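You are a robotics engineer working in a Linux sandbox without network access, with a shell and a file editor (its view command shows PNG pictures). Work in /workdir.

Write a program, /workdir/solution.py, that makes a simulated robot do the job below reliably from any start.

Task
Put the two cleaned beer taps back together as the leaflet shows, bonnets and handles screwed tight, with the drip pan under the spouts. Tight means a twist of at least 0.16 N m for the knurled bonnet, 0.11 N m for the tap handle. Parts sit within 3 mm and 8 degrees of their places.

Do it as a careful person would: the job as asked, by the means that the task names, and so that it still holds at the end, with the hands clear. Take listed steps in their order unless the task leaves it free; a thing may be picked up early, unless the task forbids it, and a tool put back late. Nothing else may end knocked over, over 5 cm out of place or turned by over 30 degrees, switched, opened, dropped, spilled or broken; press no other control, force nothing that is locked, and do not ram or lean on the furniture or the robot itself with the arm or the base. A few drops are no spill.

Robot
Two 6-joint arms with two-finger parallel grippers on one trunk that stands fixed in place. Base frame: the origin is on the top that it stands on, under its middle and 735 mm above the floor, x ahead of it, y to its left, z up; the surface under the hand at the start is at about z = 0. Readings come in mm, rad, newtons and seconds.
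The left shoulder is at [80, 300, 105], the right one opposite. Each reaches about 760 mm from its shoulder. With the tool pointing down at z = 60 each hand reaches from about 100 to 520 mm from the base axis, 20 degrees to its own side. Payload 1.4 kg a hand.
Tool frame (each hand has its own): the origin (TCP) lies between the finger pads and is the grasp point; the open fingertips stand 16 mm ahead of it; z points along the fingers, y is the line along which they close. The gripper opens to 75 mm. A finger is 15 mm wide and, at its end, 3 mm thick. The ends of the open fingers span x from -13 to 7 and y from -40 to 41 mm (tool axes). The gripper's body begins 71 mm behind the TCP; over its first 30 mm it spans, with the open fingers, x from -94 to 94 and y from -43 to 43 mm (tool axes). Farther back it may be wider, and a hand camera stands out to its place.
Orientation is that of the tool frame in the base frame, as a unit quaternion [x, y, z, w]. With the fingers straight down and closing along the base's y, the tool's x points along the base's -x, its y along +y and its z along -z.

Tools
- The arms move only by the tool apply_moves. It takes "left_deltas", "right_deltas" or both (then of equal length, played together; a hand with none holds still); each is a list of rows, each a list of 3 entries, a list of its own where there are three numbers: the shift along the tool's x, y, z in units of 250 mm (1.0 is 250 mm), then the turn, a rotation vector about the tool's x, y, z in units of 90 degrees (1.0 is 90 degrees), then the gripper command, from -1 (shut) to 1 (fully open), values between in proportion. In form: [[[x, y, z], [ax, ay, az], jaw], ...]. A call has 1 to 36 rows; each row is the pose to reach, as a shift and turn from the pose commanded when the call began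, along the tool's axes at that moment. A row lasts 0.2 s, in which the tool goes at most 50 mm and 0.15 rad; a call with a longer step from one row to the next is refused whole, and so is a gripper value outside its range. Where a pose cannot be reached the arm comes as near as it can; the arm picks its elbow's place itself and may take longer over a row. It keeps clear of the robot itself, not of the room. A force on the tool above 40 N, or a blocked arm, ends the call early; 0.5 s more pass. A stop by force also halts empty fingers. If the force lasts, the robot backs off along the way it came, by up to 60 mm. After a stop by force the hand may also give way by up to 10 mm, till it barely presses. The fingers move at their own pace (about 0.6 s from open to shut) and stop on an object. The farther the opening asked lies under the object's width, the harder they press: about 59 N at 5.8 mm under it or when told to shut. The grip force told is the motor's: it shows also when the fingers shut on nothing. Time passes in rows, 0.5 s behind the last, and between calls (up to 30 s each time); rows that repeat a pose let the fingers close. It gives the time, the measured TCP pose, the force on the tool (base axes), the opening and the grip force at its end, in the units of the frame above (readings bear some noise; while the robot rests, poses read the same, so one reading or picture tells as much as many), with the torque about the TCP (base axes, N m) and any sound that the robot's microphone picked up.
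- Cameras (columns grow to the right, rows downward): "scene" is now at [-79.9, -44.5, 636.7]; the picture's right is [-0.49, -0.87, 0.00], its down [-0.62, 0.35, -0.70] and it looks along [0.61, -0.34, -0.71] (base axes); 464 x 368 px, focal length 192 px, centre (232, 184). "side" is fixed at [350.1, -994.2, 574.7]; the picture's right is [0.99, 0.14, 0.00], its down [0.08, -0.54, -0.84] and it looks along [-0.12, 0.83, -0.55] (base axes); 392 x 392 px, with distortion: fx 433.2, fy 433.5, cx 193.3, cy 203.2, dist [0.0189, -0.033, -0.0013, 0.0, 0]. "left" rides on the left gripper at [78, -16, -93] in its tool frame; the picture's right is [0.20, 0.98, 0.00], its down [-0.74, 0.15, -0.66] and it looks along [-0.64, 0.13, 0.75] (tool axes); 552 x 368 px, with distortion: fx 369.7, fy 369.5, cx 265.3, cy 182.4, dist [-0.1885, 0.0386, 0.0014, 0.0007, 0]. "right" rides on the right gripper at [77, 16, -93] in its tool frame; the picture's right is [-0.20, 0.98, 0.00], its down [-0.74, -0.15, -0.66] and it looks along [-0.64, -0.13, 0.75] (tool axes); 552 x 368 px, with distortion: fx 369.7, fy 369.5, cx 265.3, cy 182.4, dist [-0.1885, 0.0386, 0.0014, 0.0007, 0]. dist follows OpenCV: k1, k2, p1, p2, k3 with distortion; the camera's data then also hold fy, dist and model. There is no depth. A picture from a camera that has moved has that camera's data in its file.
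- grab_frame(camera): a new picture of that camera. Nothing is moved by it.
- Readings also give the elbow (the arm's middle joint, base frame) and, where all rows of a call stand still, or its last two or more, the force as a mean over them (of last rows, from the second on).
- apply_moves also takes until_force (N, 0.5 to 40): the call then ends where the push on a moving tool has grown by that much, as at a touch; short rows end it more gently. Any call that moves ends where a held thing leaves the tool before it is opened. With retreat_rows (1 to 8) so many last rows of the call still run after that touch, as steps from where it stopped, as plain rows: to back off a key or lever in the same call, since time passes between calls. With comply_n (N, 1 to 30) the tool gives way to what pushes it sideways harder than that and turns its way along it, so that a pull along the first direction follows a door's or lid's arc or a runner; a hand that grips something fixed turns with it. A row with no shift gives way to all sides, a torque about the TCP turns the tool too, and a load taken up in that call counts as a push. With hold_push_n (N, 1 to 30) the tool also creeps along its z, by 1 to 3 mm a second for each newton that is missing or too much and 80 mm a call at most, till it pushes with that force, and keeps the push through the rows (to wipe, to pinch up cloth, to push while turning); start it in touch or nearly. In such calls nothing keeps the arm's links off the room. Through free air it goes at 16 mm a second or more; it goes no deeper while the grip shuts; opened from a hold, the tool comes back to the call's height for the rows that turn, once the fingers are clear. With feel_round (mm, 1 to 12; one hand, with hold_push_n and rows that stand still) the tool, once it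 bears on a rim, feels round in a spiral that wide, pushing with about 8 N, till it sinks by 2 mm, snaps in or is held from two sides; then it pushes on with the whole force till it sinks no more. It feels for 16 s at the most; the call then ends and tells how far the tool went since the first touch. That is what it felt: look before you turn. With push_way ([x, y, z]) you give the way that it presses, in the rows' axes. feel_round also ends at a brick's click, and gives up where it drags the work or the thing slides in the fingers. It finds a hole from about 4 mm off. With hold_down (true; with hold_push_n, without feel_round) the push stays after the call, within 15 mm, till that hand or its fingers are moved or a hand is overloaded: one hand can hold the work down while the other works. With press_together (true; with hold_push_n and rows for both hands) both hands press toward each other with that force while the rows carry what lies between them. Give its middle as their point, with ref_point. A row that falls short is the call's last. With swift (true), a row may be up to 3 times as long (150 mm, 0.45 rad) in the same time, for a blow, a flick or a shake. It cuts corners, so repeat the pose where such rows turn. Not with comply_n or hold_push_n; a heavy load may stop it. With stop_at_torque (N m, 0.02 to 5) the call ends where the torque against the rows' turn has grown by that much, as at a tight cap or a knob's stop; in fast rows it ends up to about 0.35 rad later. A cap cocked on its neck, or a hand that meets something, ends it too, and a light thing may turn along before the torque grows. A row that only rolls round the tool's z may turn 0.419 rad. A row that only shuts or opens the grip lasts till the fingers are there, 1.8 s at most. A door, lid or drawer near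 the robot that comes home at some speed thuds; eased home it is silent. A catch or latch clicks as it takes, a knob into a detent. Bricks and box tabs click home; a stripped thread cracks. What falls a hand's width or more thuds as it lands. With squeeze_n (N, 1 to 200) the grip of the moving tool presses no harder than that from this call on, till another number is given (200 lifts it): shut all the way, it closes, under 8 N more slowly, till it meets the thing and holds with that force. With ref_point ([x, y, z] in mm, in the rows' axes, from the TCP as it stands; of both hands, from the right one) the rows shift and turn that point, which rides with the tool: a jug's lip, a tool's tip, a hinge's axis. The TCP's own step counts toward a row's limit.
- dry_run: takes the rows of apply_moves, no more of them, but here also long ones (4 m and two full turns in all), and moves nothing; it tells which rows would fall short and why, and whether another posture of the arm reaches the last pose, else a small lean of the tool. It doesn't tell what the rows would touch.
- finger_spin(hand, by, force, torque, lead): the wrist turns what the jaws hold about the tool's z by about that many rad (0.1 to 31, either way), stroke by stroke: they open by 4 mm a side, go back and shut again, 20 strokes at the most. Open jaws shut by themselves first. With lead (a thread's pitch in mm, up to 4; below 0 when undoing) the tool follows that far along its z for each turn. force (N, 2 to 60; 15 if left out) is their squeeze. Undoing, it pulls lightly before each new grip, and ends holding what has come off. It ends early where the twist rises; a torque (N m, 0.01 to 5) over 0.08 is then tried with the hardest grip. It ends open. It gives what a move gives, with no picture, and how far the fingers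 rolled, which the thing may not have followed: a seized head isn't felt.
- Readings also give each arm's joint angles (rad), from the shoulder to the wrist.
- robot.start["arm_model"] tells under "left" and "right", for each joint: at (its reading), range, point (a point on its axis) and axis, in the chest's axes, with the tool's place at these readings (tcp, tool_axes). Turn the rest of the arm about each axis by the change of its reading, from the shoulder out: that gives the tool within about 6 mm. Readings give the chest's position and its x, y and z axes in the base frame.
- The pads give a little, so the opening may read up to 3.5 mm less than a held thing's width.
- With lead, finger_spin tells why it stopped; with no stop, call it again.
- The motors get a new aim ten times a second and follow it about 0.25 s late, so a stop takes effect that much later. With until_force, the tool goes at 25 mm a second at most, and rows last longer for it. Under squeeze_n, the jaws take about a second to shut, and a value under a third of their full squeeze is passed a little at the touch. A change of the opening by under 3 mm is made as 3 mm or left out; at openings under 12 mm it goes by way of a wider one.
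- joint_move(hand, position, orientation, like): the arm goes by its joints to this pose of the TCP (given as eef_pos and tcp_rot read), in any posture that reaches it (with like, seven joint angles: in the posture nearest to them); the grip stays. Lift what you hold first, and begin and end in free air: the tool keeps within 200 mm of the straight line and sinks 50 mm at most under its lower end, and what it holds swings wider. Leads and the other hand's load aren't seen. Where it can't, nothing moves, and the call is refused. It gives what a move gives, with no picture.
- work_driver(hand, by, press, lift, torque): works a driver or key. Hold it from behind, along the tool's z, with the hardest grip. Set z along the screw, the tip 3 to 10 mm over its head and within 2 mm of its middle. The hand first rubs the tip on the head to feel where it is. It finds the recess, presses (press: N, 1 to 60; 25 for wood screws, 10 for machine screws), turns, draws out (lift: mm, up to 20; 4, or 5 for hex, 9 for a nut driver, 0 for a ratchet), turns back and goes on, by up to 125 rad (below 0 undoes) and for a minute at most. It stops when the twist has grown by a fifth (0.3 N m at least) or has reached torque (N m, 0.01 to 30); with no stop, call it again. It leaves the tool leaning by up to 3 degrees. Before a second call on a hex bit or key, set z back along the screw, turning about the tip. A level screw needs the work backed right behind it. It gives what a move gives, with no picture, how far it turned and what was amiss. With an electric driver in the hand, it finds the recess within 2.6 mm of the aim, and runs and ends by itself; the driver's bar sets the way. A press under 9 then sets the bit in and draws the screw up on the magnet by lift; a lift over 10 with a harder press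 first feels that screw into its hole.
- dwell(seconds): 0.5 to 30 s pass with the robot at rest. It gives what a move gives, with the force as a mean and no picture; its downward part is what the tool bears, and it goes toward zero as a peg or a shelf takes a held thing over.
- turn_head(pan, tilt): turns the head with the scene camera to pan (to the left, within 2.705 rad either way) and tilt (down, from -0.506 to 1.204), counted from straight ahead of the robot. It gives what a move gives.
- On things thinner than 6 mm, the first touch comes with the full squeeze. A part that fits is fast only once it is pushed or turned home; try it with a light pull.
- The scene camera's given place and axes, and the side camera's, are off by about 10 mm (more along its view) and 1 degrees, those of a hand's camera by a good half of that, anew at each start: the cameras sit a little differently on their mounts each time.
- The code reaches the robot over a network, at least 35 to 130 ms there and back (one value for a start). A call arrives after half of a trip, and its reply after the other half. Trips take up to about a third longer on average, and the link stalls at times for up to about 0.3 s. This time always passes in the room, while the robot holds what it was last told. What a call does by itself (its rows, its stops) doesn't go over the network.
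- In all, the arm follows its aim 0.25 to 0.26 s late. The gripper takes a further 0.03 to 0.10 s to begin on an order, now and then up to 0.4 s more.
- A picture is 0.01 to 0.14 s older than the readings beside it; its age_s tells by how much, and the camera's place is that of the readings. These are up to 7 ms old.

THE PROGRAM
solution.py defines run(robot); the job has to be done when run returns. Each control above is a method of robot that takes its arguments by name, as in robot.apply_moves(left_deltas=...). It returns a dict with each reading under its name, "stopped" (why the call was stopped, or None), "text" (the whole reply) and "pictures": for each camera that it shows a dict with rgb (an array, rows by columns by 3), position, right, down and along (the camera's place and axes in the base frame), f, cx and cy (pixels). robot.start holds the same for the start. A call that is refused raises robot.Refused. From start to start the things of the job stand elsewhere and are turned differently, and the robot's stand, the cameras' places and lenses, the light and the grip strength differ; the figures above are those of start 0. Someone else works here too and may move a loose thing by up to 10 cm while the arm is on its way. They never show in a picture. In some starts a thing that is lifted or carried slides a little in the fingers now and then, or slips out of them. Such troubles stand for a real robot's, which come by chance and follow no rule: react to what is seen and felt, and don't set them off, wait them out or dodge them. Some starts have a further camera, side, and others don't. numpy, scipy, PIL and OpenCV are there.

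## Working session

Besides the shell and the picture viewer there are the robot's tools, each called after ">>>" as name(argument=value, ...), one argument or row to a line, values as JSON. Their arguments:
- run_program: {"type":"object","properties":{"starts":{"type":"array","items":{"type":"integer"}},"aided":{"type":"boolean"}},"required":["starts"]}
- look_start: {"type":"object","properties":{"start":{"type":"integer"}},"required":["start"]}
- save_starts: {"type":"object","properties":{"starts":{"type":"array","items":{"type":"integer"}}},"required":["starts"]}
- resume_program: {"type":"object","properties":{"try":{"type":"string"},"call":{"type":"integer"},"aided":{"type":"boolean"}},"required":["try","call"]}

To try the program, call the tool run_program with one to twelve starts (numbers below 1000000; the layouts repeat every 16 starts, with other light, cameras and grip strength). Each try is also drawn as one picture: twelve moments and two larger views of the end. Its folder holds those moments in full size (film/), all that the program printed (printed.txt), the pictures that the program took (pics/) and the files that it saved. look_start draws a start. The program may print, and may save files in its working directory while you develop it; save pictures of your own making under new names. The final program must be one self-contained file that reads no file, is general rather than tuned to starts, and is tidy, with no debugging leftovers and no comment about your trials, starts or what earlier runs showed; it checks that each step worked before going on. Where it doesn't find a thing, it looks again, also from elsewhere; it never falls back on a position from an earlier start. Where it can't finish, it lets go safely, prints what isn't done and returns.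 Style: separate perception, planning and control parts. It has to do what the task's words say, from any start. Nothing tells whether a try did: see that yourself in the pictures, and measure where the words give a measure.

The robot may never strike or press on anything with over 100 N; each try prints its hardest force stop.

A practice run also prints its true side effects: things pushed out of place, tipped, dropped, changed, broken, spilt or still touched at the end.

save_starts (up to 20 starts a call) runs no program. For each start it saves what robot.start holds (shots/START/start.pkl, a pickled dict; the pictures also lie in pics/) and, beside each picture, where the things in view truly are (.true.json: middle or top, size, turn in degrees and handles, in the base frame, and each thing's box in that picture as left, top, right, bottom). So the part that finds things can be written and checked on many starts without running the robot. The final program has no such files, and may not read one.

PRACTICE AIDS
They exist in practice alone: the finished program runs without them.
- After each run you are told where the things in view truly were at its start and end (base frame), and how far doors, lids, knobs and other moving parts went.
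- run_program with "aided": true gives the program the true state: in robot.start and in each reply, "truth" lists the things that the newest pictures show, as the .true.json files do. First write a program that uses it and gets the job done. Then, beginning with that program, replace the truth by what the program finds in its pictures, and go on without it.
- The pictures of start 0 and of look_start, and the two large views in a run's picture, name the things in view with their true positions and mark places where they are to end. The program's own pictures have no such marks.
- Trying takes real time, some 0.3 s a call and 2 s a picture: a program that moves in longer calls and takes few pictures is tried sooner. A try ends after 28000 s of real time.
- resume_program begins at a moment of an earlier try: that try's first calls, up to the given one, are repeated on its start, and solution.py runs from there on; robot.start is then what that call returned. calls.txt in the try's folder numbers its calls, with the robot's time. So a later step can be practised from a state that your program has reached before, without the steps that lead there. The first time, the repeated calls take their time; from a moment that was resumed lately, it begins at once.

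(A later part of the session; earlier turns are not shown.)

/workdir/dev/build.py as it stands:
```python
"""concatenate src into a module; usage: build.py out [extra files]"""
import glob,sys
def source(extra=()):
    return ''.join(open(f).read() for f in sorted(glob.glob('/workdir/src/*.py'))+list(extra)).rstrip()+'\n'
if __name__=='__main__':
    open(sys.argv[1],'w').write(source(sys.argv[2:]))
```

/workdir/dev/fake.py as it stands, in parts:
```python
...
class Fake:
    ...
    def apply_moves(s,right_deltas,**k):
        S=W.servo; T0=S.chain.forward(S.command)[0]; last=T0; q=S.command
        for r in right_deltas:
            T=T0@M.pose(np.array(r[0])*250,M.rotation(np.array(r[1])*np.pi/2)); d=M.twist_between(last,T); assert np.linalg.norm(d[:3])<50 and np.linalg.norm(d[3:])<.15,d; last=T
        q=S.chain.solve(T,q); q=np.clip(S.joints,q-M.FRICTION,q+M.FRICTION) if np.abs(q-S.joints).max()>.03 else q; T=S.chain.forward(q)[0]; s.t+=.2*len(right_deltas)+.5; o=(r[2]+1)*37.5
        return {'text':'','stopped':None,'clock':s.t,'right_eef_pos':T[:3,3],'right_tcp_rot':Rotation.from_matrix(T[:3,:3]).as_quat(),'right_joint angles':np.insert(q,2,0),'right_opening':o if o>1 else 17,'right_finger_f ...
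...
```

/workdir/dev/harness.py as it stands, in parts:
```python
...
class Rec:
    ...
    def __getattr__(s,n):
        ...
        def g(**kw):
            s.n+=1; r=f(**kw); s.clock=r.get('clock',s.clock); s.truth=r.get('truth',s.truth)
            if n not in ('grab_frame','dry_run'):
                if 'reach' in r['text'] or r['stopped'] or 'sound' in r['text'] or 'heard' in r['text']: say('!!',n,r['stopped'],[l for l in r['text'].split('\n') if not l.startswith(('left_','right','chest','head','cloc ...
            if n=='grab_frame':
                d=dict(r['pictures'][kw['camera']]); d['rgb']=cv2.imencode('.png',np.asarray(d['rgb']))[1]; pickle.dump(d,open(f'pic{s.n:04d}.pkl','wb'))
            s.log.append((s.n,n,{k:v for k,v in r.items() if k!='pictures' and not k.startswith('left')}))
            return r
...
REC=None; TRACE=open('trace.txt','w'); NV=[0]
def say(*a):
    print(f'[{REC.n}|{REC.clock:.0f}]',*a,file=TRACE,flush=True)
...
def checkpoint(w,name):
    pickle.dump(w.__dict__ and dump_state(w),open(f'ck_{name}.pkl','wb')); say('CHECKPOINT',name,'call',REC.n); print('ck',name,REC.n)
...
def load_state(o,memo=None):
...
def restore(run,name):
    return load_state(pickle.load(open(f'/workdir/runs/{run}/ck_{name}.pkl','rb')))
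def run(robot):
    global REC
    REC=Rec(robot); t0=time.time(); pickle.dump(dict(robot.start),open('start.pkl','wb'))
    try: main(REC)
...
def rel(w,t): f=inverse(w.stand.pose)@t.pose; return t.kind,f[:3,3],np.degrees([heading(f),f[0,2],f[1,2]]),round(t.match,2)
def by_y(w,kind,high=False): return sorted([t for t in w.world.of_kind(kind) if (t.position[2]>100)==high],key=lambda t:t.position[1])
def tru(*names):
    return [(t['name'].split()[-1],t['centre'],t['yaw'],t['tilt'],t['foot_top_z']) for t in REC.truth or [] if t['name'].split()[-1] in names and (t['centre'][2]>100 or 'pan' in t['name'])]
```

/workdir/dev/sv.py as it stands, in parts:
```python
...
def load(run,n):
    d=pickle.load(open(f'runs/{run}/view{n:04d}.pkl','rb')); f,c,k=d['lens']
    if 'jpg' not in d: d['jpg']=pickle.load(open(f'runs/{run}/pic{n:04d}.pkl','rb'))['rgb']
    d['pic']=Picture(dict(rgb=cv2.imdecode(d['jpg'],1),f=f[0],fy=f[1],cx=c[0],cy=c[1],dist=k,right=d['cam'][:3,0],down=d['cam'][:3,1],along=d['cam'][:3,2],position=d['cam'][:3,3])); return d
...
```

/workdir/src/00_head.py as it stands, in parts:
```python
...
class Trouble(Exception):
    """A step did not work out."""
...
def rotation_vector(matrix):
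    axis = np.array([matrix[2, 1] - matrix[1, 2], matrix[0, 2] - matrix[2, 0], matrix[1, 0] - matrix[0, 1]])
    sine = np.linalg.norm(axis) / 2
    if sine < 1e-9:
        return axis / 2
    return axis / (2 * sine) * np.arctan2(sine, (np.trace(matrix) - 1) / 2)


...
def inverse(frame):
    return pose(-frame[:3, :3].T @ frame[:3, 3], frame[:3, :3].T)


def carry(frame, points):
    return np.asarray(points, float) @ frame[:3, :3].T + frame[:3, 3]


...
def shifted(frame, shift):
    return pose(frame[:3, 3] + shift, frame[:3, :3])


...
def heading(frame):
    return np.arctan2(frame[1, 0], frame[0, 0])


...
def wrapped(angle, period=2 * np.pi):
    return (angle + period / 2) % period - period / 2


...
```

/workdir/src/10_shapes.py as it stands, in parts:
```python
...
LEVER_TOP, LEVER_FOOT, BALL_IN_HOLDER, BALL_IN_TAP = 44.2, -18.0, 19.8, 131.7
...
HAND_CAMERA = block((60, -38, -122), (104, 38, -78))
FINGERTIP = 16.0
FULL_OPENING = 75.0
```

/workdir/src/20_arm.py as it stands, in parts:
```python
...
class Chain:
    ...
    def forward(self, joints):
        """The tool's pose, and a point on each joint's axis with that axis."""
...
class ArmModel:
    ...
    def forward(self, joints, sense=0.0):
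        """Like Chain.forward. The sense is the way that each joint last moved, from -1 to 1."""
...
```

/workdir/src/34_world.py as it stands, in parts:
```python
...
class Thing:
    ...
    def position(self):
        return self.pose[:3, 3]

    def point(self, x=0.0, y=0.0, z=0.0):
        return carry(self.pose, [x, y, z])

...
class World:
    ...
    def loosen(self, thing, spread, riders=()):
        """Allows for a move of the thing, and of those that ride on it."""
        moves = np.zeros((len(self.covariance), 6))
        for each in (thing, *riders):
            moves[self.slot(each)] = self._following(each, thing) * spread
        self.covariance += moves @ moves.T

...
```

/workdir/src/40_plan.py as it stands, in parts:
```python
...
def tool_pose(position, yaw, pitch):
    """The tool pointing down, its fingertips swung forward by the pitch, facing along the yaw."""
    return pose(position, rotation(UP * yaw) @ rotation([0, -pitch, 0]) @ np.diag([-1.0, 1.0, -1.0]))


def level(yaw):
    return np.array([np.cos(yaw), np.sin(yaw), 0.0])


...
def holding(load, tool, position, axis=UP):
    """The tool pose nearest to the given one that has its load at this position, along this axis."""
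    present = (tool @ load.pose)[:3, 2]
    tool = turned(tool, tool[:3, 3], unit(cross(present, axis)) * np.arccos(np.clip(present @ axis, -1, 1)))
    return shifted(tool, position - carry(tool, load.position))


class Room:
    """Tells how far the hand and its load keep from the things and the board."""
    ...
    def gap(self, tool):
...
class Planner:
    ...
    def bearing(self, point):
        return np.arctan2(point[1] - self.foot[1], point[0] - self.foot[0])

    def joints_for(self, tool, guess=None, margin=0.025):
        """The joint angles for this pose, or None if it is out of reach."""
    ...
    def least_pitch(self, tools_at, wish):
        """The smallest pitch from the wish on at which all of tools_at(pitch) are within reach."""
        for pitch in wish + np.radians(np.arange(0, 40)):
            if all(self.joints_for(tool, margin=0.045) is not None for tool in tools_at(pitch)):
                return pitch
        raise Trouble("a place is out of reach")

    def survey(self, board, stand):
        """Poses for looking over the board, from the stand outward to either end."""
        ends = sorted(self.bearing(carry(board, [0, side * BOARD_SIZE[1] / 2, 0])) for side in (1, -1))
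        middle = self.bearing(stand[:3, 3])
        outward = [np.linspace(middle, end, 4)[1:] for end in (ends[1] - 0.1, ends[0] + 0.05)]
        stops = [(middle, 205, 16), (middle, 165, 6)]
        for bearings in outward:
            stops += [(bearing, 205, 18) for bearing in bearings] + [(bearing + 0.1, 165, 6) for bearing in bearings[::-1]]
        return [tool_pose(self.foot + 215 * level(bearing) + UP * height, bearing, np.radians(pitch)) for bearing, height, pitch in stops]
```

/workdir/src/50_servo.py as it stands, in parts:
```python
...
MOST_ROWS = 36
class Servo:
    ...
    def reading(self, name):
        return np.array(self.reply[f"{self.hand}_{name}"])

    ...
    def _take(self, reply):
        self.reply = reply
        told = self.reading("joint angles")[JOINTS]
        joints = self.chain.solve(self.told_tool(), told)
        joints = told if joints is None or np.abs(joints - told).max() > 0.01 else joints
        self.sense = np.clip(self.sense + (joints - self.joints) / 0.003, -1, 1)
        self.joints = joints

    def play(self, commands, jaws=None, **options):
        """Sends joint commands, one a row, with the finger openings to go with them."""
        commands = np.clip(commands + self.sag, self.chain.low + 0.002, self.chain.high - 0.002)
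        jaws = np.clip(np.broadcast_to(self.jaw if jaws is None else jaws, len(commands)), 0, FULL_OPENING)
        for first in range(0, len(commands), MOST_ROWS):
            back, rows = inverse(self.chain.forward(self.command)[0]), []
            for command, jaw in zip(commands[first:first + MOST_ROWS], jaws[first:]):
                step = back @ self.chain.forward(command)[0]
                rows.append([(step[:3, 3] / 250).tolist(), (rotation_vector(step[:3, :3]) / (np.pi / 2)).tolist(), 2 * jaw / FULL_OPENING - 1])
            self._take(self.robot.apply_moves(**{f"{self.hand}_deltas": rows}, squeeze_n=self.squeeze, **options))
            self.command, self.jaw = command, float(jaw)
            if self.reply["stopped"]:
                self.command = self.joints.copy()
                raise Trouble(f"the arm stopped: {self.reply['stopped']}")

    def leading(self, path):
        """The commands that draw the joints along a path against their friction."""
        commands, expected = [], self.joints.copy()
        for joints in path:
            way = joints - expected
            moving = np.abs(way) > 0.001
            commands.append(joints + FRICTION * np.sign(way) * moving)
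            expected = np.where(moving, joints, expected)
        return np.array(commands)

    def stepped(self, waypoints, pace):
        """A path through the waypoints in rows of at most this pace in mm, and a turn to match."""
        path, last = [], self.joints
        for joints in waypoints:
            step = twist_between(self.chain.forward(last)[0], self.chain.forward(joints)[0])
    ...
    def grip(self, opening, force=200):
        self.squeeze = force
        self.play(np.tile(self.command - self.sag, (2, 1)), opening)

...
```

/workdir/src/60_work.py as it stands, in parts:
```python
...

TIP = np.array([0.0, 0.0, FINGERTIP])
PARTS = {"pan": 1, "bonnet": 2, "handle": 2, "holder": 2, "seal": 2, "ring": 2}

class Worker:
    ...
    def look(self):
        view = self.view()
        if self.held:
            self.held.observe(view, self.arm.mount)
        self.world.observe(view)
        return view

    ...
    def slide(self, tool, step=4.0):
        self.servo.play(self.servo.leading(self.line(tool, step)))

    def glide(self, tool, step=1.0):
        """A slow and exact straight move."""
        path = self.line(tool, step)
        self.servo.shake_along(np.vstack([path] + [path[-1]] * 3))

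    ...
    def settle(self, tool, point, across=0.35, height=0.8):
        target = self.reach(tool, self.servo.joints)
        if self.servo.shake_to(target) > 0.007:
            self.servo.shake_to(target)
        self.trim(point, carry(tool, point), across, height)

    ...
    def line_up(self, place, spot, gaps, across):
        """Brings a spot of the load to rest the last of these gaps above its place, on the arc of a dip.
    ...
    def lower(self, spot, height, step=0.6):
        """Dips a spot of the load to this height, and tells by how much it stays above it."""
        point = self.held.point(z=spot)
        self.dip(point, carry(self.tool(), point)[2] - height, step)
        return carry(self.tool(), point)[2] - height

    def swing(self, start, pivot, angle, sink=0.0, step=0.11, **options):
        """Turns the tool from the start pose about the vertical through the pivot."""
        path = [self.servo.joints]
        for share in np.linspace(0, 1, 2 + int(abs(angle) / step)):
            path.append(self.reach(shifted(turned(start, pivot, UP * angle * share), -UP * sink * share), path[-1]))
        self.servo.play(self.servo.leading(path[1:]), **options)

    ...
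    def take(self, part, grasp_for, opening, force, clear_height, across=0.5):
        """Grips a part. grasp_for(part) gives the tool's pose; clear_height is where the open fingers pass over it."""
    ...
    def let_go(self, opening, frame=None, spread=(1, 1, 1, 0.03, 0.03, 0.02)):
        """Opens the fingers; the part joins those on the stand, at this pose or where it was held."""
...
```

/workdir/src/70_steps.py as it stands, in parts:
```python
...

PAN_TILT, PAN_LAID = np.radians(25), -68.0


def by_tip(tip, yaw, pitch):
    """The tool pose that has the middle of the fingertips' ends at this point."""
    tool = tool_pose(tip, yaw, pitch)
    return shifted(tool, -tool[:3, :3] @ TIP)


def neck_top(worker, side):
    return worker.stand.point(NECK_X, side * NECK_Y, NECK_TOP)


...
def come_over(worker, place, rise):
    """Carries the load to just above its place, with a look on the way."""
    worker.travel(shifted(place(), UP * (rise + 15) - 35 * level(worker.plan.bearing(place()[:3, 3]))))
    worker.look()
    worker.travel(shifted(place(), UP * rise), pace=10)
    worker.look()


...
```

>>> resume_program(
  try="015_start2",
  call=209,
  aided=true,
)

```text
start 2: the program ran to its end; ended at 403 s after 2 calls; force stops 0; side effects: none; picture: runs/016_start2/film.png
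truly, at the start (base frame, mm): tap lever middle [355.0, -100.0, 42.0], turned -90.0 degrees; bearing ring middle [280.0, -35.0, 20.0], turned -90.0 degrees; tap seal middle [280.0, -420.0, 19.0], turned -90.0 degrees; tap lever middle [355.0, -420.0, 42.0], turned 0.0 degrees; bearing ring middle [280.0, -485.0, 20.0], turned -90.0 degrees; drip pan middle [350.0, -570.0, 18.0], turned 0.0 degrees; knurled bonnet middle [360.0, -20.0, 19.0], turned -90.0 degrees; tap handle middle [440.0, -60.0, 53.0], turned -90.0 degrees; knurled bonnet middle [360.0, -500.0, 19.0], turned -90.0 degrees; tap handle middle [440.0, -460.0, 53.0], turned -90.0 degrees; wash basket middle [355.0, 302.0, 50.0], turned 0.0 degrees; tap board middle [350.0, -260.0, 13.0], turned -90.0 degrees; tap stand middle [380.0, -260.0, 77.0], turned -90.0 degrees; tap leaflet middle [656.0, 5.0, 133.0], turned -90.0 degrees; small wooden bin middle [425.0, -790.0, 38.0], turned -90.0 degrees
truly, at the end (base frame, mm): tap lever middle [355.0, -100.0, 42.0], turned -90.0 degrees; bearing ring middle [280.0, -35.0, 20.0], turned -90.0 degrees; tap lever middle [372.0, -308.0, 152.0], turned -90.0 degrees; bearing ring middle [280.0, -485.0, 20.0], turned -90.0 degrees; drip pan middle [331.0, -261.0, 32.0], turned 90.0 degrees; knurled bonnet middle [360.0, -20.0, 19.0], turned -90.0 degrees; tap handle middle [440.0, -60.0, 53.0], turned -90.0 degrees; knurled bonnet middle [360.0, -500.0, 19.0], turned -90.0 degrees; tap handle middle [440.0, -460.0, 53.0], turned -90.0 degrees; wash basket middle [355.0, 302.0, 50.0], turned 0.0 degrees; tap stand middle [380.0, -260.0, 77.0], turned -90.0 degrees; tap board middle [350.0, -260.0, 13.0], turned -90.0 degrees; tap leaflet middle [656.0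, 5.0, 133.0], turned -90.0 degrees
Traceback (most recent call last):
  File "solution.py", line 1768, in run
    try: main(REC)
         ~~~~^^^^^
  File "solution.py", line 1797, in main
    w.swing(turned(t,c,-UP*0.65*k),c,-0.65,0.3); st(w,'first'); w.look(); st(w,'')
    ~~~~~~~^^^^^^^^^^^^^^^^^^^^^^^^^^^^^^^^^^^^
  File "solution.py", line 1456, in swing
    path.append(self.reach(shifted(turned(start, pivot, UP * angle * share), -UP * sink * share), path[-1]))
                ~~~~~~~~~~^^^^^^^^^^^^^^^^^^^^^^^^^^^^^^^^^^^^^^^^^^^^^^^^^^^^^^^^^^^^^^^^^^^^^^^^^^^^^^^^^
  File "solution.py", line 1340, in reach
    raise Trouble("a pose is out of reach")
<run_path>.Trouble: a pose is out of reach

real 2 cpu 1 calls 2
```

```bash
cd /workdir && head -3 runs/015_start2/calls.txt | cut -c1-200; tail -2 runs/015_start2/calls.txt | cut -c1-200
```

```text
1 4.8 s apply_moves
2 6.0 s apply_moves
3 6.1 s grab_frame
346 653.5 s apply_moves
347 653.6 s grab_frame
```

>>> resume_program(
  try="015_start2",
  call=347,
  aided=true,
)

```text
start 2: the program ran to its end; ended at 835 s after 73 calls; force stops 0; side effects: none; picture: runs/017_start2/film.png
truly, at the start (base frame, mm): tap lever middle [355.0, -100.0, 42.0], turned -90.0 degrees; bearing ring middle [280.0, -35.0, 20.0], turned -90.0 degrees; tap seal middle [280.0, -420.0, 19.0], turned -90.0 degrees; tap lever middle [355.0, -420.0, 42.0], turned 0.0 degrees; bearing ring middle [280.0, -485.0, 20.0], turned -90.0 degrees; drip pan middle [350.0, -570.0, 18.0], turned 0.0 degrees; knurled bonnet middle [360.0, -20.0, 19.0], turned -90.0 degrees; tap handle middle [440.0, -60.0, 53.0], turned -90.0 degrees; knurled bonnet middle [360.0, -500.0, 19.0], turned -90.0 degrees; tap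 handle middle [440.0, -460.0, 53.0], turned -90.0 degrees; wash basket middle [355.0, 302.0, 50.0], turned 0.0 degrees; tap board middle [350.0, -260.0, 13.0], turned -90.0 degrees; tap stand middle [380.0, -260.0, 77.0], turned -90.0 degrees; tap leaflet middle [656.0, 5.0, 133.0], turned -90.0 degrees; small wooden bin middle [425.0, -790.0, 38.0], turned -90.0 degrees
truly, at the end (base frame, mm): tap lever middle [372.0, -212.0, 152.0], turned -90.0 degrees; bearing ring middle [372.0, -212.0, 146.0], turned -118.0 degrees; tap lever middle [372.0, -308.0, 151.0], turned -90.0 degrees; bearing ring middle [372.0, -308.0, 145.0], turned -52.0 degrees; drip pan middle [331.0, -261.0, 32.0], turned 90.0 degrees; knurled bonnet middle [360.0, -20.0, 19.0], turned -90.0 degrees; tap handle middle [440.0, -60.0, 53.0], turned -90.0 degrees; knurled bonnet middle [372.0, -308.0, 142.0], turned 174.0 degrees; tap handle middle [440.0, -460.0, 53.0], turned -90.0 degrees; wash basket middle [355.0, 302.0, 50.0], turned 0.0 degrees; tap stand middle [380.0, -260.0, 77.0], turned -90.0 degrees; tap board middle [350.0, -260.0, 13.0], turned -90.0 degrees; tap leaflet middle [656.0, 5.0, 133.0], turned -90.0 degrees
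ck tight 70
real 313 cpu 4 calls 73
```

```bash
cd /workdir && grep -v 'shake' runs/017_start2/trace.txt | sed -E 's/ (ha|ho|ri|pa)[0-9]{2}//g; s/ +/ /g' | cut -c1-330
```

```text
[1|656] dip 4.128864145391759 at [ -8.3 -48.3 128.5] F [-4.9 1. -0.7]
[1|656] short 2.927685533027528
[2|656] look [ 367. -314.4 147.5] corr [-0.1 -0. 0.2 -0.2 -0.3 0.3] st79 le63 le80 held [ 0.9 0.1 18.9] [-12.6 -0.3 -55.9] 0.72 147
[2|656] pressed lag [-0.7 19.8 -0.6 -7.6 -1.8 -1.1] F [-4.9 1. -0.7] T [0.02, -0.15, 0.02] tip [ -8.2 -48.3 131.6] [('bonnet', [372.0, -308.0, 147.0], -57.0, 0, [137.0, 157.0])]
[3|658] first lag [ -5.3 10.6 -17.8 11. 14.8 49.1] F [-8. -0.3 -5.8] T [0.11, -0.1, 0.12] tip [ -8.5 -48.6 131.7] [('bonnet', [372.0, -308.0, 147.0], -92.0, 0, [137.0, 157.0])]
[4|658] look [ 367.3 -312.4 147.5] corr [-0.1 0.3 -0.1 -0.3 0.3 4.7] st73 le61 held [ 0.8 0.1 18.9] [-12.3 -0.3 -56. ] 0.76 148
[4|658] lag [ -5.3 10.6 -17.8 11. 14.8 49.1] F [-8. -0.3 -5.8] T [0.11, -0.1, 0.12] tip [ -8.7 -48.2 131.6] [('bonnet', [372.0, -308.0, 147.0], -93.0, 0, [137.0, 157.0])]
[5|660] first lag [ -1.8 7.2 -15.7 11.5 12.1 44.5] F [-8.7 0.2 -6.8] T [0.19, -0.17, 0.12] tip [ -8.5 -47.3 131.2] [('bonnet', [372.0, -308.0, 147.0], -129.0, 0, [137.0, 157.0])]
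[6|660] look [ 369.5 -311.5 147.4] corr [ 0.2 -1.1 0.2 -3. -0.9 -2.2] st73 le70 held [ 0.8 0.1 18.9] [-12.1 -0.3 -56. ] 0.77 147
[6|660] lag [ -1.8 7.2 -15.7 11.5 12.1 44.5] F [-8.7 0.2 -6.8] T [0.19, -0.17, 0.12] tip [ -8.3 -48.5 131.5] [('bonnet', [372.0, -308.0, 147.0], -130.0, 0, [137.0, 157.0])]
[7|662] grip (46,) 45.6 0.1
[9|668] look [ 369.2 -316.5 150.5] corr [ 0.5 0.8 0.4 3. -2.5 -2.7] st68 bo77 le63 bo75
[9|668] bonnet [ -8.4 -48.3 128.5] [-39.5 -0. 0.1] 0.75
[12|677] trim 2 [-0.37, 0.04, 0.61]
[13|678] grip (0, 15) 34.6 16.7
[13|678] gripped 0 lag [-0.9 -6.8 -0.9 2.1 -2.6 -2. ] F [-2. 0.5 -0.2] T [0.03, -0.05, -0.02] tip [ -7.6 -48. 131.9] [('bonnet', [372.0, -308.0, 147.0], -131.0, 0, [137.0, 157.0])]
[14|686] turned lag [ -0.3 7.7 -17.3 20.2 7.1 48.1] F [-7.9 0. -1. ] T [0.15, -0.26, 0.14] tip [ -8.1 -48.3 131.4] [('bonnet', [372.0, -308.0, 147.0], 83.0, 0, [136.0, 157.0])]
[14|686] yaw -72.32419415812784
[15|687] grip (46,) 45.6 0.0
[16|687] look [ 369.5 -312.1 147.1] corr [-0.5 -0.8 -0.5 -1.4 3.7 -0.1] st73 le65 bo79
[16|687] opened lag [ -0.8 6.6 -15. 11.4 4.1 12.7] F [-6.3 -0.1 -5.7] T [-0.02, -0.04, 0.08] tip [ -8.5 -49.2 131.2] [('bonnet', [372.0, -308.0, 146.0], 81.0, 0, [136.0, 156.0])]
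[18|693] look [ 369.1 -316.5 148.7] corr [ 0.5 0.7 0.4 1.1 -3. -0.3] st68 bo75 le62 le70 bo73
[18|693] bonnet [ -8.3 -48. 127.6] [-39.5 -0.1 0.1] 0.73
[19|696] trim 0 [-0.22, -0.49, -0.55]
[20|698] grip (0, 15) 34.2 16.3
[20|698] gripped 1 lag [-0.7 -5.1 0.6 1.1 -0.2 -0. ] F [ 0.6 -0.7 0.6] T [-0.01, -0.08, 0.01] tip [ -7.7 -47.6 132.2] [('bonnet', [372.0, -308.0, 146.0], 81.0, 0, [136.0, 157.0])]
[21|705] turned lag [ -2.5 10.3 -16.8 17.7 2.3 37.7] F [-8.3 -0.2 -0.7] T [0.14, -0.11, 0.11] tip [ -8.3 -48.4 131.3] [('bonnet', [372.0, -308.0, 146.0], -66.0, 0, [136.0, 156.0])]
[21|705] yaw -72.81582462818879
[22|706] grip (46,) 46.4 0.1
[23|706] look [ 369.3 -312. 146.9] corr [-0.6 -0.8 -0.4 -1.4 3.3 -0.6] st73 le62 bo78
[23|706] opened lag [ -1.8 9.7 -15.6 11.2 1.1 6.3] F [-5.9 -0.5 -4. ] T [0.0, -0.09, 0.08] tip [ -8.7 -49.2 131. ] [('bonnet', [372.0, -308.0, 146.0], -67.0, 0, [136.0, 156.0])]
[25|712] look [ 369.7 -317.3 148.5] corr [ 0.5 0.6 0.4 0.9 -2.8 0.1] st67 bo68 le57 le69 bo75
[25|712] bonnet [ -8.3 -48. 126.9] [-39.5 -0.1 0. ] 0.75
[27|718] trim 1 [-0.25, 0.15, 0.36]
[28|720] grip (0, 15) 34.2 15.4
[28|720] gripped 2 lag [ 1.9 -7.5 -0.6 1.8 -0. -0.8] F [ 1.1 -0.7 0.2] T [0.03, 0.0, 0.01] tip [ -7.9 -48.1 130.5] [('bonnet', [372.0, -308.0, 146.0], -67.0, 0, [136.0, 156.0])]
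[29|726] turned lag [ -0.7 8.3 -19.1 21.8 10.6 49.1] F [-7.5 -0.4 -0.5] T [0.12, -0.12, 0.12] tip [ -8.3 -47.5 129.6] [('bonnet', [372.0, -308.0, 145.0], 148.0, 0, [135.0, 155.0])]
[29|726] yaw -72.24121967607422
[30|727] grip (46,) 46.0 0.0
[31|727] look [ 369.3 -311.2 148.2] corr [-0.7 -0.5 0. -0.7 2.1 -0.6] st73 le69 bo78
[31|727] opened lag [-0.2 7.5 -7.2 6. 8.1 13.3] F [-6.2 0.2 -4.6] T [0.03, -0.05, 0.06] tip [ -8.6 -48.3 132.3] [('bonnet', [372.0, -308.0, 145.0], 146.0, 0, [135.0, 155.0])]
[33|733] look [ 369.1 -316.7 150.1] corr [ 0.2 0.5 -0. 0.8 -0.5 0.2] st67 le61 le72 bo78
[33|733] bonnet [ -8.3 -48. 126.5] [-39.5 -0.1 0. ] 0.78
[34|736] trim 0 [0.16, 0.47, 0.23]
[35|738] grip (0, 15) 33.8 15.5
[35|738] gripped 3 lag [ 2.5 -6.1 -3.2 2.5 -1.5 1.9] F [-0.6 0. 0.1] T [-0.05, 0.06, -0.01] tip [ -8.3 -48.5 130.1] [('bonnet', [372.0, -308.0, 145.0], 146.0, 0, [135.0, 155.0])]
[36|744] turned lag [ -0.8 10.5 -20.1 17.4 6.5 25.7] F [-8.4 -0.4 -0.1] T [0.18, -0.18, 0.1] tip [ -8.8 -47.8 129.5] [('bonnet', [372.0, -308.0, 145.0], -1.0, 0, [135.0, 155.0])]
[36|744] yaw -73.56359892847193
[37|746] grip (46,) 45.6 0.1
[38|746] look [ 368.4 -311.1 147.4] corr [-0.2 -0.7 -0. -0.4 1.2 -1.6] st73 le69 bo77
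[38|746] opened lag [-0.6 7.9 -9.4 2. 8.1 12.3] F [-6.7 -1.1 -5.5] T [0.07, -0.1, 0.09] tip [ -9.7 -48.2 131.5] [('bonnet', [372.0, -308.0, 145.0], -2.0, 0, [135.0, 155.0])]
[40|752] look [ 369.7 -316.9 148.7] corr [ 0.7 0.7 0. 0.2 -2.2 2.5] st65 le60 le68 bo78
[40|752] bonnet [ -8.3 -48. 125.8] [-39.5 -0.1 0. ] 0.78
[41|755] trim 0 [-0.13, -0.22, -0.29]
[42|757] grip (0, 15) 33.8 14.6
[42|757] gripped 4 lag [-0.4 -8.9 3.3 -0.7 -0.6 1.4] F [ 0.2 -0.4 0.7] T [0.0, -0.07, 0.03] tip [ -7.5 -47.7 130.4] [('bonnet', [372.0, -308.0, 145.0], -2.0, 0, [135.0, 155.0])]
[43|764] turned lag [ -1.3 12.6 -21.2 23.8 3.1 41.4] F [-6.1 0.3 -0.2] T [0.01, 0.22, 0.13] tip [ -8.2 -48.5 129.1] [('bonnet', [372.0, -308.0, 144.0], -149.0, 0, [134.0, 154.0])]
[43|764] yaw -72.70673909016793
[44|765] grip (46,) 45.6 0.0
[45|765] look [ 367.9 -311.7 146.6] corr [-0.7 -0.5 -0.1 -0.8 2.1 -1.1] st73 le69 bo79
[45|765] opened lag [ -0.9 9.6 -11.2 3.7 2.3 11.9] F [-8.1 0.1 -5.1] T [0.01, -0.09, 0.11] tip [-10.1 -48.9 130.8] [('bonnet', [372.0, -308.0, 144.0], -150.0, 0, [134.0, 154.0])]
[47|771] look [ 370.1 -317.4 148.4] corr [ 0.3 0.5 -0.3 1.1 -0. -0.4] st68 le63 bo78
[47|771] bonnet [ -8.3 -47.9 125.1] [-39.5 -0.1 0. ] 0.78
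[50|780] trim 2 [0.25, -0.25, 0.42]
[51|781] grip (0, 15) 33.8 16.6
[51|781] gripped 5 lag [ 0.6 -6.2 -1.2 -2.6 -1. 2.3] F [0. 0.3 0. ] T [-0.07, -0.19, 0.02] tip [ -8. -47.8 129.2] [('bonnet', [372.0, -308.0, 144.0], -150.0, 0, [134.0, 154.0])]
[52|787] turned lag [ 0.5 11.6 -21.6 19.7 5.7 50.3] F [-7.1 -0.3 0.1] T [0.09, -0.07, 0.1] tip [ -8.5 -48.6 128.1] [('bonnet', [372.0, -308.0, 143.0], 62.0, 0, [133.0, 153.0])]
[52|787] yaw -72.27363176729641
[53|788] grip (46,) 46.0 0.1
[54|788] look [ 369.8 -311.8 145.2] corr [-0.3 -0.4 0.4 -1.1 0.4 0.7] st72 le68 bo77
[54|788] opened lag [ 0.2 10.3 -16.3 11.2 3.1 18.2] F [-6.4 1.1 -5.1] T [0.0, -0.04, 0.06] tip [ -8.1 -49. 129.4] [('bonnet', [372.0, -308.0, 143.0], 61.0, 0, [133.0, 153.0])]
[56|794] look [ 370.4 -315.7 146.3] corr [-0.1 0.5 -0.3 0.3 0.8 0.3] st68 le49 le72 bo78
[56|794] bonnet [ -8.3 -48. 124.6] [-39.5 -0.1 0. ] 0.78
[58|800] trim 1 [-0.1, -0.08, -0.9]
[59|802] grip (0, 15) 34.2 9.9
[59|802] gripped 6 lag [ 0.5 -2.4 -1.2 -1.9 -1.2 -2. ] F [ 3.4 -1.3 1. ] T [0.06, -0.05, 0.08] tip [ -8.3 -47.8 129.4] [('bonnet', [372.0, -308.0, 143.0], 61.0, 0, [133.0, 153.0])]
[60|808] turned lag [ -2.3 7.9 -10.4 6.5 4.9 33.2] F [-8. -0.1 0.5] T [0.08, 0.04, 0.14] tip [ -8.8 -47.6 128.7] [('bonnet', [372.0, -308.0, 143.0], -87.0, 0, [133.0, 153.0])]
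[60|808] yaw -73.01417594800441
[61|810] grip (46,) 46.0 0.0
[62|810] look [ 369.8 -311. 144.5] corr [ 0. -0.5 -0.1 -0.2 0.4 -0.5] st75 le66 bo78
[62|810] opened lag [ -1.7 7.9 -10.4 4.4 4.3 12.3] F [-6.9 0.3 -3.8] T [0.02, -0.03, 0.03] tip [ -8.3 -48.1 128.7] [('bonnet', [372.0, -308.0, 143.0], -88.0, 0, [133.0, 153.0])]
[64|815] look [ 370. -317.9 144.9] corr [ 0.3 0.3 0.1 0.2 -1.2 0.1] st68 le62 bo77
[64|815] bonnet [ -8.3 -47.9 124. ] [-39.5 -0.1 0. ] 0.77
[66|822] trim 1 [-0.32, -0.58, 0.15]
[67|824] grip (0, 15) 34.2 16.5
[67|824] gripped 7 lag [-0.5 -4.8 0. 0.2 -0.4 2.5] F [-2.2 -0.9 -0.5] T [-0.01, 0.01, -0.02] tip [ -7.8 -47.5 127.7] [('bonnet', [372.0, -308.0, 143.0], -88.0, 0, [133.0, 153.0])]
[68|830] !! apply_moves stopped in row 18 (right hand): the torque grew by the amount asked; the commanded pose is now the measured one ['stopped in row 18 (right hand): the torque grew by the amount asked; the commanded pose is now the measured one']
[68|830] the arm stopped: stopped in row 18 (right hand): the torque grew by the amount asked; the commanded pose is now the measured one clock: 830.0
left_eef_pos: [397.7, 293.4, 117.5]
left_tcp_rot: [0.0, 1.0, -0.006, -0.003]
left_ft_force: [-1.4, -0.3, 0.2]
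left_torque: [0.01, 0.0, -0.01]
left_opening: 74.9
left_finger_force: 0.1
left_joint angles: [0.012, 0.433, 0.0, 1.326, 1.386, 1.559, 0.012]
left_elbow: [191.0, 298.0, 344.9]
right_eef_pos: [370.5, -306.4, 150.6]
right_tcp_rot: [0.234, 0.967, -0.019, 0.1]
right_ft_force: [-0.2, 0.4, -0.1]
right_torque: [0.04, 0.03, -0.14]
right_opening: 34.2
right_finger_force: 16.4
right_joint angles: [-0.038, 0.129, 0.0, 1.571, 1.253, 1.648, 0.431]
right_elbow: [113.9, -302.1, 367.0]
right joints allow a turn about the tool's z of: [1.745, -2.618]
chest position: [-0.1, 0.0, 105.1]
chest axes: [[1.0, 0.0, 0.0], [0.0, 1.0, 0.0], [0.0, 0.0, 1.0]]
head pan, tilt: [-0.653, 0.782]
stopped in row 18 (right hand): the torque grew by the amount asked; the commanded pose is now the measured one
[68|830] turned lag [0. 0. 0. 0. 0. 0.] F [-0.2 0.4 -0.1] T [0.04, 0.03, -0.14] tip [ -8. -48.2 127.2] [('bonnet', [372.0, -308.0, 142.0], 174.0, 0, [132.0, 152.0])]
[68|830] yaw -21.8818600043632
[69|831] grip (46,) 46.0 0.1
[70|831] look [ 367.3 -313.8 142.6] corr [-0.1 -0.1 -0.3 0.6 1.5 0.5] st78 le59 bo73
[70|831] opened lag [ 1.1 0.6 -1.2 1.9 4.5 25.6] F [-0.9 0.1 -0.3] T [0.01, 0.01, -0.07] tip [ -8.4 -49. 126.8] [('bonnet', [372.0, -308.0, 142.0], 174.0, 0, [132.0, 152.0])]
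[70|831] CHECKPOINT tight call 70
[71|834] slide err [ -0.7 0.8 -0.7 5.2 4.1 -24.5] F [-8.3 0.7 -5.8]
[72|835] resync clock: 835.2
left_eef_pos: [397.7, 293.4, 117.5]
left_tcp_rot: [0.0, 1.0, -0.006, -0.003]
left_ft_force: [0.1, -0.1, 0.4]
left_torque: [0.01, -0.06, -0.01]
left_opening: 74.9
left_finger_force: 0.0
le [-0.5 0.1 0.8 -5.4 -1.3 -0.1]
[73|835] look [ 366.7 -314.5 188.2] corr [-0.2 0.1 -0.3 -0.1 1.7 0.2] st79 le65 le83 bo76
[73|835] bonnet [ -8.3 -47.9 123.7] [-39.5 -0.1 0. ] 0.76
```

```bash
cd /workdir && python - <<'E'
import re
p='src/50_servo.py'; s=open(p).read()
old=s[s.index("    def play("):s.index("    def leading(")]
new='''    def play(self, commands, jaws=None, **options):
        """Sends joint commands, one a row, with the finger openings to go with them.

        Returns whether the torque stop that the options ask for ended the move.
        """
        commands = np.clip(commands + self.sag, self.chain.low + 0.002, self.chain.high - 0.002)
        jaws = np.clip(np.broadcast_to(self.jaw if jaws is None else jaws, len(commands)), 0, FULL_OPENING)
        for first in range(0, len(commands), MOST_ROWS):
            back, rows = inverse(self.chain.forward(self.command)[0]), []
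            for command, jaw in zip(commands[first:first + MOST_ROWS], jaws[first:]):
                step = back @ self.chain.forward(command)[0]
                rows.append([(step[:3, 3] / 250).tolist(), (rotation_vector(step[:3, :3]) / (np.pi / 2)).tolist(), 2 * jaw / FULL_OPENING - 1])
            self._take(self.robot.apply_moves(**{f"{self.hand}_deltas": rows}, squeeze_n=self.squeeze, **options))
            self.command, self.jaw, reason = command, float(jaw), self.reply["stopped"]
            if reason:
                self.rest()
                if "torque" in reason and "stop_at_torque" in options:
                    return True
                raise Trouble(f"the arm stopped: {reason}")
        return False

    def rest(self):
        """Commands the arm to stay where it is, which makes the commanded pose known again after a stop."""
        self.command = np.clip(self.joints, self.chain.low + 0.002, self.chain.high - 0.002)
        tool = self.chain.forward(self.command)[0]
        self._take(self.robot.joint_move(hand=self.hand, position=tool[:3, 3].tolist(), orientation=Rotation.from_matrix(tool[:3, :3]).as_quat().tolist(),
                                         like=self.reading("joint angles").tolist()))

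'''
s=s.replace(old,new); open(p,'w').write(s)
p='src/60_work.py'; s=open(p).read()
s=s.replace("        self.servo.play(self.servo.leading(path[1:]), **options)","        return self.servo.play(self.servo.leading(path[1:]), **options)")
open(p,'w').write(s)
p='dev/harness.py'; s=open(p).read()
s=s.replace("say('!!',n,r['stopped'],[l for l in r['text'].split('\\n') if not l.startswith(('left_','right','chest','head','clock'))])","say('!!',n,[l for l in r['text'].split('\\n') if not l.startswith(('left_','right','chest','head','clock'))])")
s=s.replace("if 'reach' in r['text'] or r['stopped'] or 'sound' in r['text'] or 'heard' in r['text']:","if r['stopped'] or any(not l.startswith(('left_','right','chest','head','clock')) for l in r['text'].strip().split('\\n')):")
s=s.replace('''    return load_state(pickle.load(open(f'/workdir/runs/{run}/ck_{name}.pkl','rb')))''','''    return load_state(pickle.load(open(f'/workdir/runs/{run}/ck_{name}.pkl','rb')))
def sync(w): w.servo._take(REC.start); w.servo.rest()
def st(w,tag,*names):
    S=w.servo; say(tag,'lag',(S.command-S.joints)*1e3,'F',S.reading('ft_force'),'T',np.round(S.reading('torque'),2).tolist(),'tip',carry(inverse(w.stand.pose)@w.tool(),TIP),'yaw',round(np.degrees(wrapped(heading(w.tool())+np.pi)),1),tru(*names))''')
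open(p,'w').write(s)
E
cat > dev/e6.py <<'E'
def main(robot):
    w=restore('017_start2','tight'); S=w.servo; sync(w)
    bonnet=by_y(w,'bonnet',True)[0]
    c=neck_top(w,-1); b=w.plan.bearing(c); pitch=np.radians(12); tip=c*[1,1,0]+UP*(bonnet.position[2]+4)
    w.glide(by_tip(tip,b,pitch),2); w.look(); w.settle(by_tip(tip,b,pitch),TIP,0.7,1); S.grip(0,40); st(w,'gripped','bonnet')
    w.swing(by_tip(tip,b,pitch),c,1.3); st(w,'undone','bonnet'); S.rest()
    for T in (0.06,0.1,0.14,0.18,0.25,0.35,0.5,0.7,1.0,1.4):
        if wrapped(heading(w.tool())+np.pi-b)<-0.3:
            S.grip(46); w.swing(w.tool(),c,1.3-wrapped(heading(w.tool())+np.pi-b)); w.settle(by_tip(tip,b+1.3,pitch),TIP,0.7,1); S.grip(0,40)
        r=w.swing(by_tip(tip,heading(w.tool())+np.pi,pitch),c,-1.0,0,0.03,stop_at_torque=T); st(w,f'T {T} {r}','bonnet')
        if not r: S.rest()
    S.grip(46); w.slide(shifted(w.tool(),UP*45)); w.look()
E
python dev/build.py solution.py dev/harness.py dev/e6.py
```

```text
(no output)
```

>>> resume_program(
  try="017_start2",
  call=420,
  aided=true,
)

```text
start 2: the program ran to its end; ended at 905 s after 21 calls; force stops 0; side effects: tap bonnet1 is still touched; picture: runs/018_start2/film.png
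truly, at the start (base frame, mm): tap lever middle [355.0, -100.0, 42.0], turned -90.0 degrees; bearing ring middle [280.0, -35.0, 20.0], turned -90.0 degrees; tap seal middle [280.0, -420.0, 19.0], turned -90.0 degrees; tap lever middle [355.0, -420.0, 42.0], turned 0.0 degrees; bearing ring middle [280.0, -485.0, 20.0], turned -90.0 degrees; drip pan middle [350.0, -570.0, 18.0], turned 0.0 degrees; knurled bonnet middle [360.0, -20.0, 19.0], turned -90.0 degrees; tap handle middle [440.0, -60.0, 53.0], turned -90.0 degrees; knurled bonnet middle [360.0, -500.0, 19.0], turned -90.0 degrees; tap handle middle [440.0, -460.0, 53.0], turned -90.0 degrees; wash basket middle [355.0, 302.0, 50.0], turned 0.0 degrees; tap board middle [350.0, -260.0, 13.0], turned -90.0 degrees; tap stand middle [380.0, -260.0, 77.0], turned -90.0 degrees; tap leaflet middle [656.0, 5.0, 133.0], turned -90.0 degrees; small wooden bin middle [425.0, -790.0, 38.0], turned -90.0 degrees
truly, at the end (base frame, mm): tap lever middle [372.0, -212.0, 152.0], turned -90.0 degrees; bearing ring middle [372.0, -212.0, 146.0], turned -118.0 degrees; tap lever middle [372.0, -308.0, 151.0], turned -92.0 degrees; bearing ring middle [372.0, -308.0, 145.0], turned -54.0 degrees; drip pan middle [331.0, -261.0, 32.0], turned 90.0 degrees; knurled bonnet middle [360.0, -20.0, 19.0], turned -90.0 degrees; tap handle middle [440.0, -60.0, 53.0], turned -90.0 degrees; knurled bonnet middle [372.0, -308.0, 142.0], turned 157.0 degrees; tap handle middle [440.0, -460.0, 53.0], turned -90.0 degrees; wash basket middle [355.0, 302.0, 50.0], turned 0.0 degrees; tap stand middle [380.0, -260.0, 77.0], turned -90.0 degrees; tap board middle [350.0, -260.0, 13.0], turned -90.0 degrees; tap leaflet middle [656.0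, 5.0, 133.0], turned -90.0 degrees
Traceback (most recent call last):
  File "solution.py", line 1784, in run
    try: main(REC)
         ~~~~^^^^^
  File "solution.py", line 1811, in main
    r=w.swing(by_tip(tip,heading(w.tool())+np.pi,pitch),c,-1.0,0,0.03,stop_at_torque=T); st(w,f'T {T} {r}','bonnet')
  File "solution.py", line 1470, in swing
    return self.servo.play(self.servo.leading(path[1:]), **options)
           ~~~~~~~~~~~~~~~^^^^^^^^^^^^^^^^^^^^^^^^^^^^^^^^^^^^^^^^^
  File "solution.py", line 1260, in play
    raise Trouble(f"the arm stopped: {reason}")
<run_path>.Trouble: the arm stopped: stopped in row 32 (right hand): the held thing left the tool; the commanded pose is now the measured one

real 157 cpu 1 calls 21
```

```bash
cd /workdir && grep -v 'shake' runs/018_start2/trace.txt | sed -E 's/ (ha|ho|ri|pa)[0-9]{2}//g; s/ +/ /g' | cut -c1-330
```

```text
[2|843] glide err [ 0.4 0. 1.4 5. -4.2 5.3] F [ 0.5 -1. -0.6]
[3|843] look [ 366.5 -314.7 141.9] corr [-0.1 -0.7 -0.3 -0.9 1.3 -3.1] st79 le55 bo73
[6|852] trim 1 [0.55, -0.18, -0.55]
[7|854] grip (0, 40) 34.6 34.4
[7|854] gripped lag [ 3.3 -2.3 -5.9 -1.8 -3.9 3.7] F [-2.1 0.7 0.1] T [-0.18, 0.07, 0.02] tip [ -9.2 -48.5 127.9] yaw -2.5 [('bonnet', [372.0, -308.0, 142.0], 174.0, 0, [132.0, 152.0])]
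[8|857] undone lag [ 8.1 19.1 -26.7 25.9 -17.9 -48.4] F [-8.4 -1.4 -0.4] T [0.07, -0.03, -0.11] tip [ -8.3 -49.7 128.3] yaw 69.7 [('bonnet', [372.0, -308.0, 143.0], -114.0, 0, [133.0, 153.0])]
[10|867] T 0.06 False lag [ 0.7 -25.1 7.1 -30.1 2.6 28.6] F [ 7.6 -0.5 2. ] T [0.11, 0.08, 0.1] tip [ -9.3 -49.4 128.6] yaw 14.6 [('bonnet', [372.0, -308.0, 142.0], -169.0, 0, [132.0, 152.0])]
[12|876] T 0.1 False lag [ -1.8 15.9 -22.8 31.5 6.2 93.9] F [-7.4 -2.7 1.2] T [0.22, -0.15, 0.85] tip [ -6.3 -50.2 128.1] yaw -38.1 [('bonnet', [372.0, -308.0, 142.0], 159.0, 0, [132.0, 152.0])]
[14|878] grip (46,) 45.6 0.2
[16|886] trim 0 [0.42, 0.37, -0.2]
[17|888] grip (0, 40) 34.6 34.2
[18|896] T 0.14 False lag [ -4.8 -12.6 8.6 -8.3 20.5 97.7] F [ 5. -1.4 1.6] T [0.19, 0.3, 0.8] tip [ -1.8 -47.4 128. ] yaw 20.0 [('bonnet', [372.0, -308.0, 142.0], 158.0, 0, [132.0, 152.0])]
[20|904] !! apply_moves ['stopped in row 32 (right hand): the held thing left the tool; the commanded pose is now the measured one']
[21|905] Traceback (most recent call last):
 File "solution.py", line 1784, in run
 try: main(REC)
 ~~~~^^^^^
 File "solution.py", line 1811, in main
 r=w.swing(by_tip(tip,heading(w.tool())+np.pi,pitch),c,-1.0,0,0.03,stop_at_torque=T); st(w,f'T {T} {r}','bonnet')
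 File "solution.py", line 1470, in swing
 return self.servo.play(self.servo.leading(path[1:]), **options)
 ~~~~~~~~~~~~~~~^^^^^^^^^^^^^^^^^^^^^^^^^^^^^^^^^^^^^^^^^
 File "solution.py", line 1260, in play
 raise Trouble(f"the arm stopped: {reason}")
<run_path>.Trouble: the arm stopped: stopped in row 32 (right hand): the held thing left the tool; the commanded pose is now the measured one
```

```bash
cd /workdir
python - <<'E'
p='src/40_plan.py'; s=open(p).read()
s=s.replace('''def level(yaw):''','''def by_tip(tip, yaw, pitch):
    """The tool pose that has the middle of the fingertips' ends at this point."""
    tool = tool_pose(tip, yaw, pitch)
    return shifted(tool, -tool[:3, :3] @ TIP)


def level(yaw):''')
s=s.replace('''    def survey(self, board, stand):''','''    def widest_stroke(self, tip, room):
        """The pitch at which the tool swings farthest about the vertical through this tip, and the least and most yaw."""
        def limit(pitch, sense):
            yaw = None
            for trial in self.bearing(tip) + sense * np.arange(0, 1.35, 0.1):
                tool = by_tip(tip, trial, pitch)
                if self.joints_for(tool, margin=0.06) is None or room.gap(tool) < 10:
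                    break
                yaw = trial
            return yaw

        options = [(pitch, limit(pitch, -1), limit(pitch, 1)) for pitch in np.radians(np.arange(8, 41, 4))]
        options = [option for option in options if option[1] is not None]
        if not options:
            raise Trouble("there is no room to turn the hand")
        return max(options, key=lambda option: option[2] - option[1] - option[0])

    def survey(self, board, stand):''')
open(p,'w').write(s)
p='src/10_shapes.py'; s=open(p).read()
s=s.replace("FINGERTIP = 16.0\n","TIP = np.array([0.0, 0.0, 16.0])\n")
open(p,'w').write(s)
p='src/60_work.py'; s=open(p).read()
s=s.replace("TIP = np.array([0.0, 0.0, FINGERTIP])\n","")
open(p,'w').write(s)
p='src/70_steps.py'; s=open(p).read()
a=s.index("def by_tip"); b=s.index("def neck_top"); s=s[:a]+s[b:]
s=s.rstrip()+'''


def put_handle(worker, handle, lever):
    plan = worker.plan
    yaw = plan.bearing(lever.position)
    pitch = plan.least_pitch(lambda pitch: [by_tip(lever.point(z=LEVER_TOP + HANDLE_GRIP + 14), yaw, pitch)], np.radians(20))
    worker.take(handle, lambda handle: by_tip(handle.point(z=HANDLE_GRIP), plan.bearing(handle.position), pitch), 48, 20, 54, 0.6)
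    worker.slide(shifted(worker.tool(), UP * 20))
    worker.look()

    def place():
        return holding(worker.held, tool_pose(0, yaw, pitch), lever.point(z=LEVER_TOP - 1))

    come_over(worker, place, 13)
    worker.line_up(place, 0, (8, 4), 0.4)
    say("handle short", worker.lower(0, lever.point(z=LEVER_TOP - 8)[2]))
    worker.look()
'''
s=s.replace("PAN_TILT, PAN_LAID = np.radians(25), -68.0","PAN_TILT, PAN_LAID = np.radians(25), -68.0\nHANDLE_GRIP = 40.0")
open(p,'w').write(s)
E
grep -n FINGERTIP src/*.py dev/harness.py
cat > dev/e7.py <<'E'
def main(robot):
    w=restore('017_start2','tight'); S=w.servo; sync(w); w.look()
    lever=by_y(w,'lever',True)[0]; say(*rel(w,lever))
    put_handle(w,by_y(w,'handle')[0],lever); st(w,'put','handle','lever'); checkpoint(w,'handle')
    c=neck_top(w,-1); b=w.plan.bearing(c)
    w.swing(w.tool(),c,-0.5,0.2); st(w,'first','handle','lever'); w.look()
    handle=w.let_go(42,None,(0.5,0.5,1,0.02,0.02,1e-3)); w.look(); st(w,'open','handle','lever')
    room=Room([t for t in w.world.things if np.linalg.norm((t.position-c)[:2])>30 and t.kind!='stand'],42)
    tip=handle.point(z=HANDLE_GRIP); pitch,lo,hi=w.plan.widest_stroke(tip,room); say(np.degrees([pitch,lo,hi]))
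    w.slide(by_tip(tip,lo,pitch))
    for n in range(24):
        tip=handle.point(z=HANDLE_GRIP)
        w.swing(by_tip(tip,lo,pitch),tip,hi-lo,0,0.13); w.world.loosen(handle,(0,0,0.6,0.01,0.01,0)); w.look(); say(*rel(w,handle))
        tip=handle.point(z=HANDLE_GRIP); start=by_tip(tip,hi,pitch); say('off',tip-carry(w.tool(),TIP))
        if np.linalg.norm((tip-carry(w.tool(),TIP))[:2])>1.5: w.settle(start,TIP,1,1.5)
        S.grip(0,20); checkpoint(w,f'g{n}') if n>5 else 0
        r=w.swing(start,tip,lo-hi,0.4,0.11,stop_at_torque=0.15); st(w,f'turned {n} {r}','handle','lever')
        if r or S.reading('torque')[2]>0.33: break
        S.grip(42)
    checkpoint(w,'htight')
    S.grip(42); w.look(); say(*rel(w,handle))
E
python dev/build.py solution.py dev/harness.py dev/e7.py && python dev/fake.py 017_start2 tight "w.slide(shifted(w.tool(),UP*45)); put_handle(w,by_y(w,'handle')[0],by_y(w,'lever',True)[0]); c=neck_top(w,-1); room=Room([t for t in w.world.things if np.linalg.norm((t.position-c)[:2])>30 and t.kind!='stand'],42); print(np.degrees(w.plan.widest_stroke(c+UP*75,room)))"
```

```text
[ 40.  -59.9  54.7]
ok 33 87.30000000000005
```

```bash
cd /workdir && sed -i 's/key=lambda option: option\[2\] - option\[1\] - option\[0\])/key=lambda option: option[2] - option[1] - 2.2 * option[0])/' src/40_plan.py && python dev/build.py solution.py dev/harness.py dev/e7.py
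```

```text
(no output)
```

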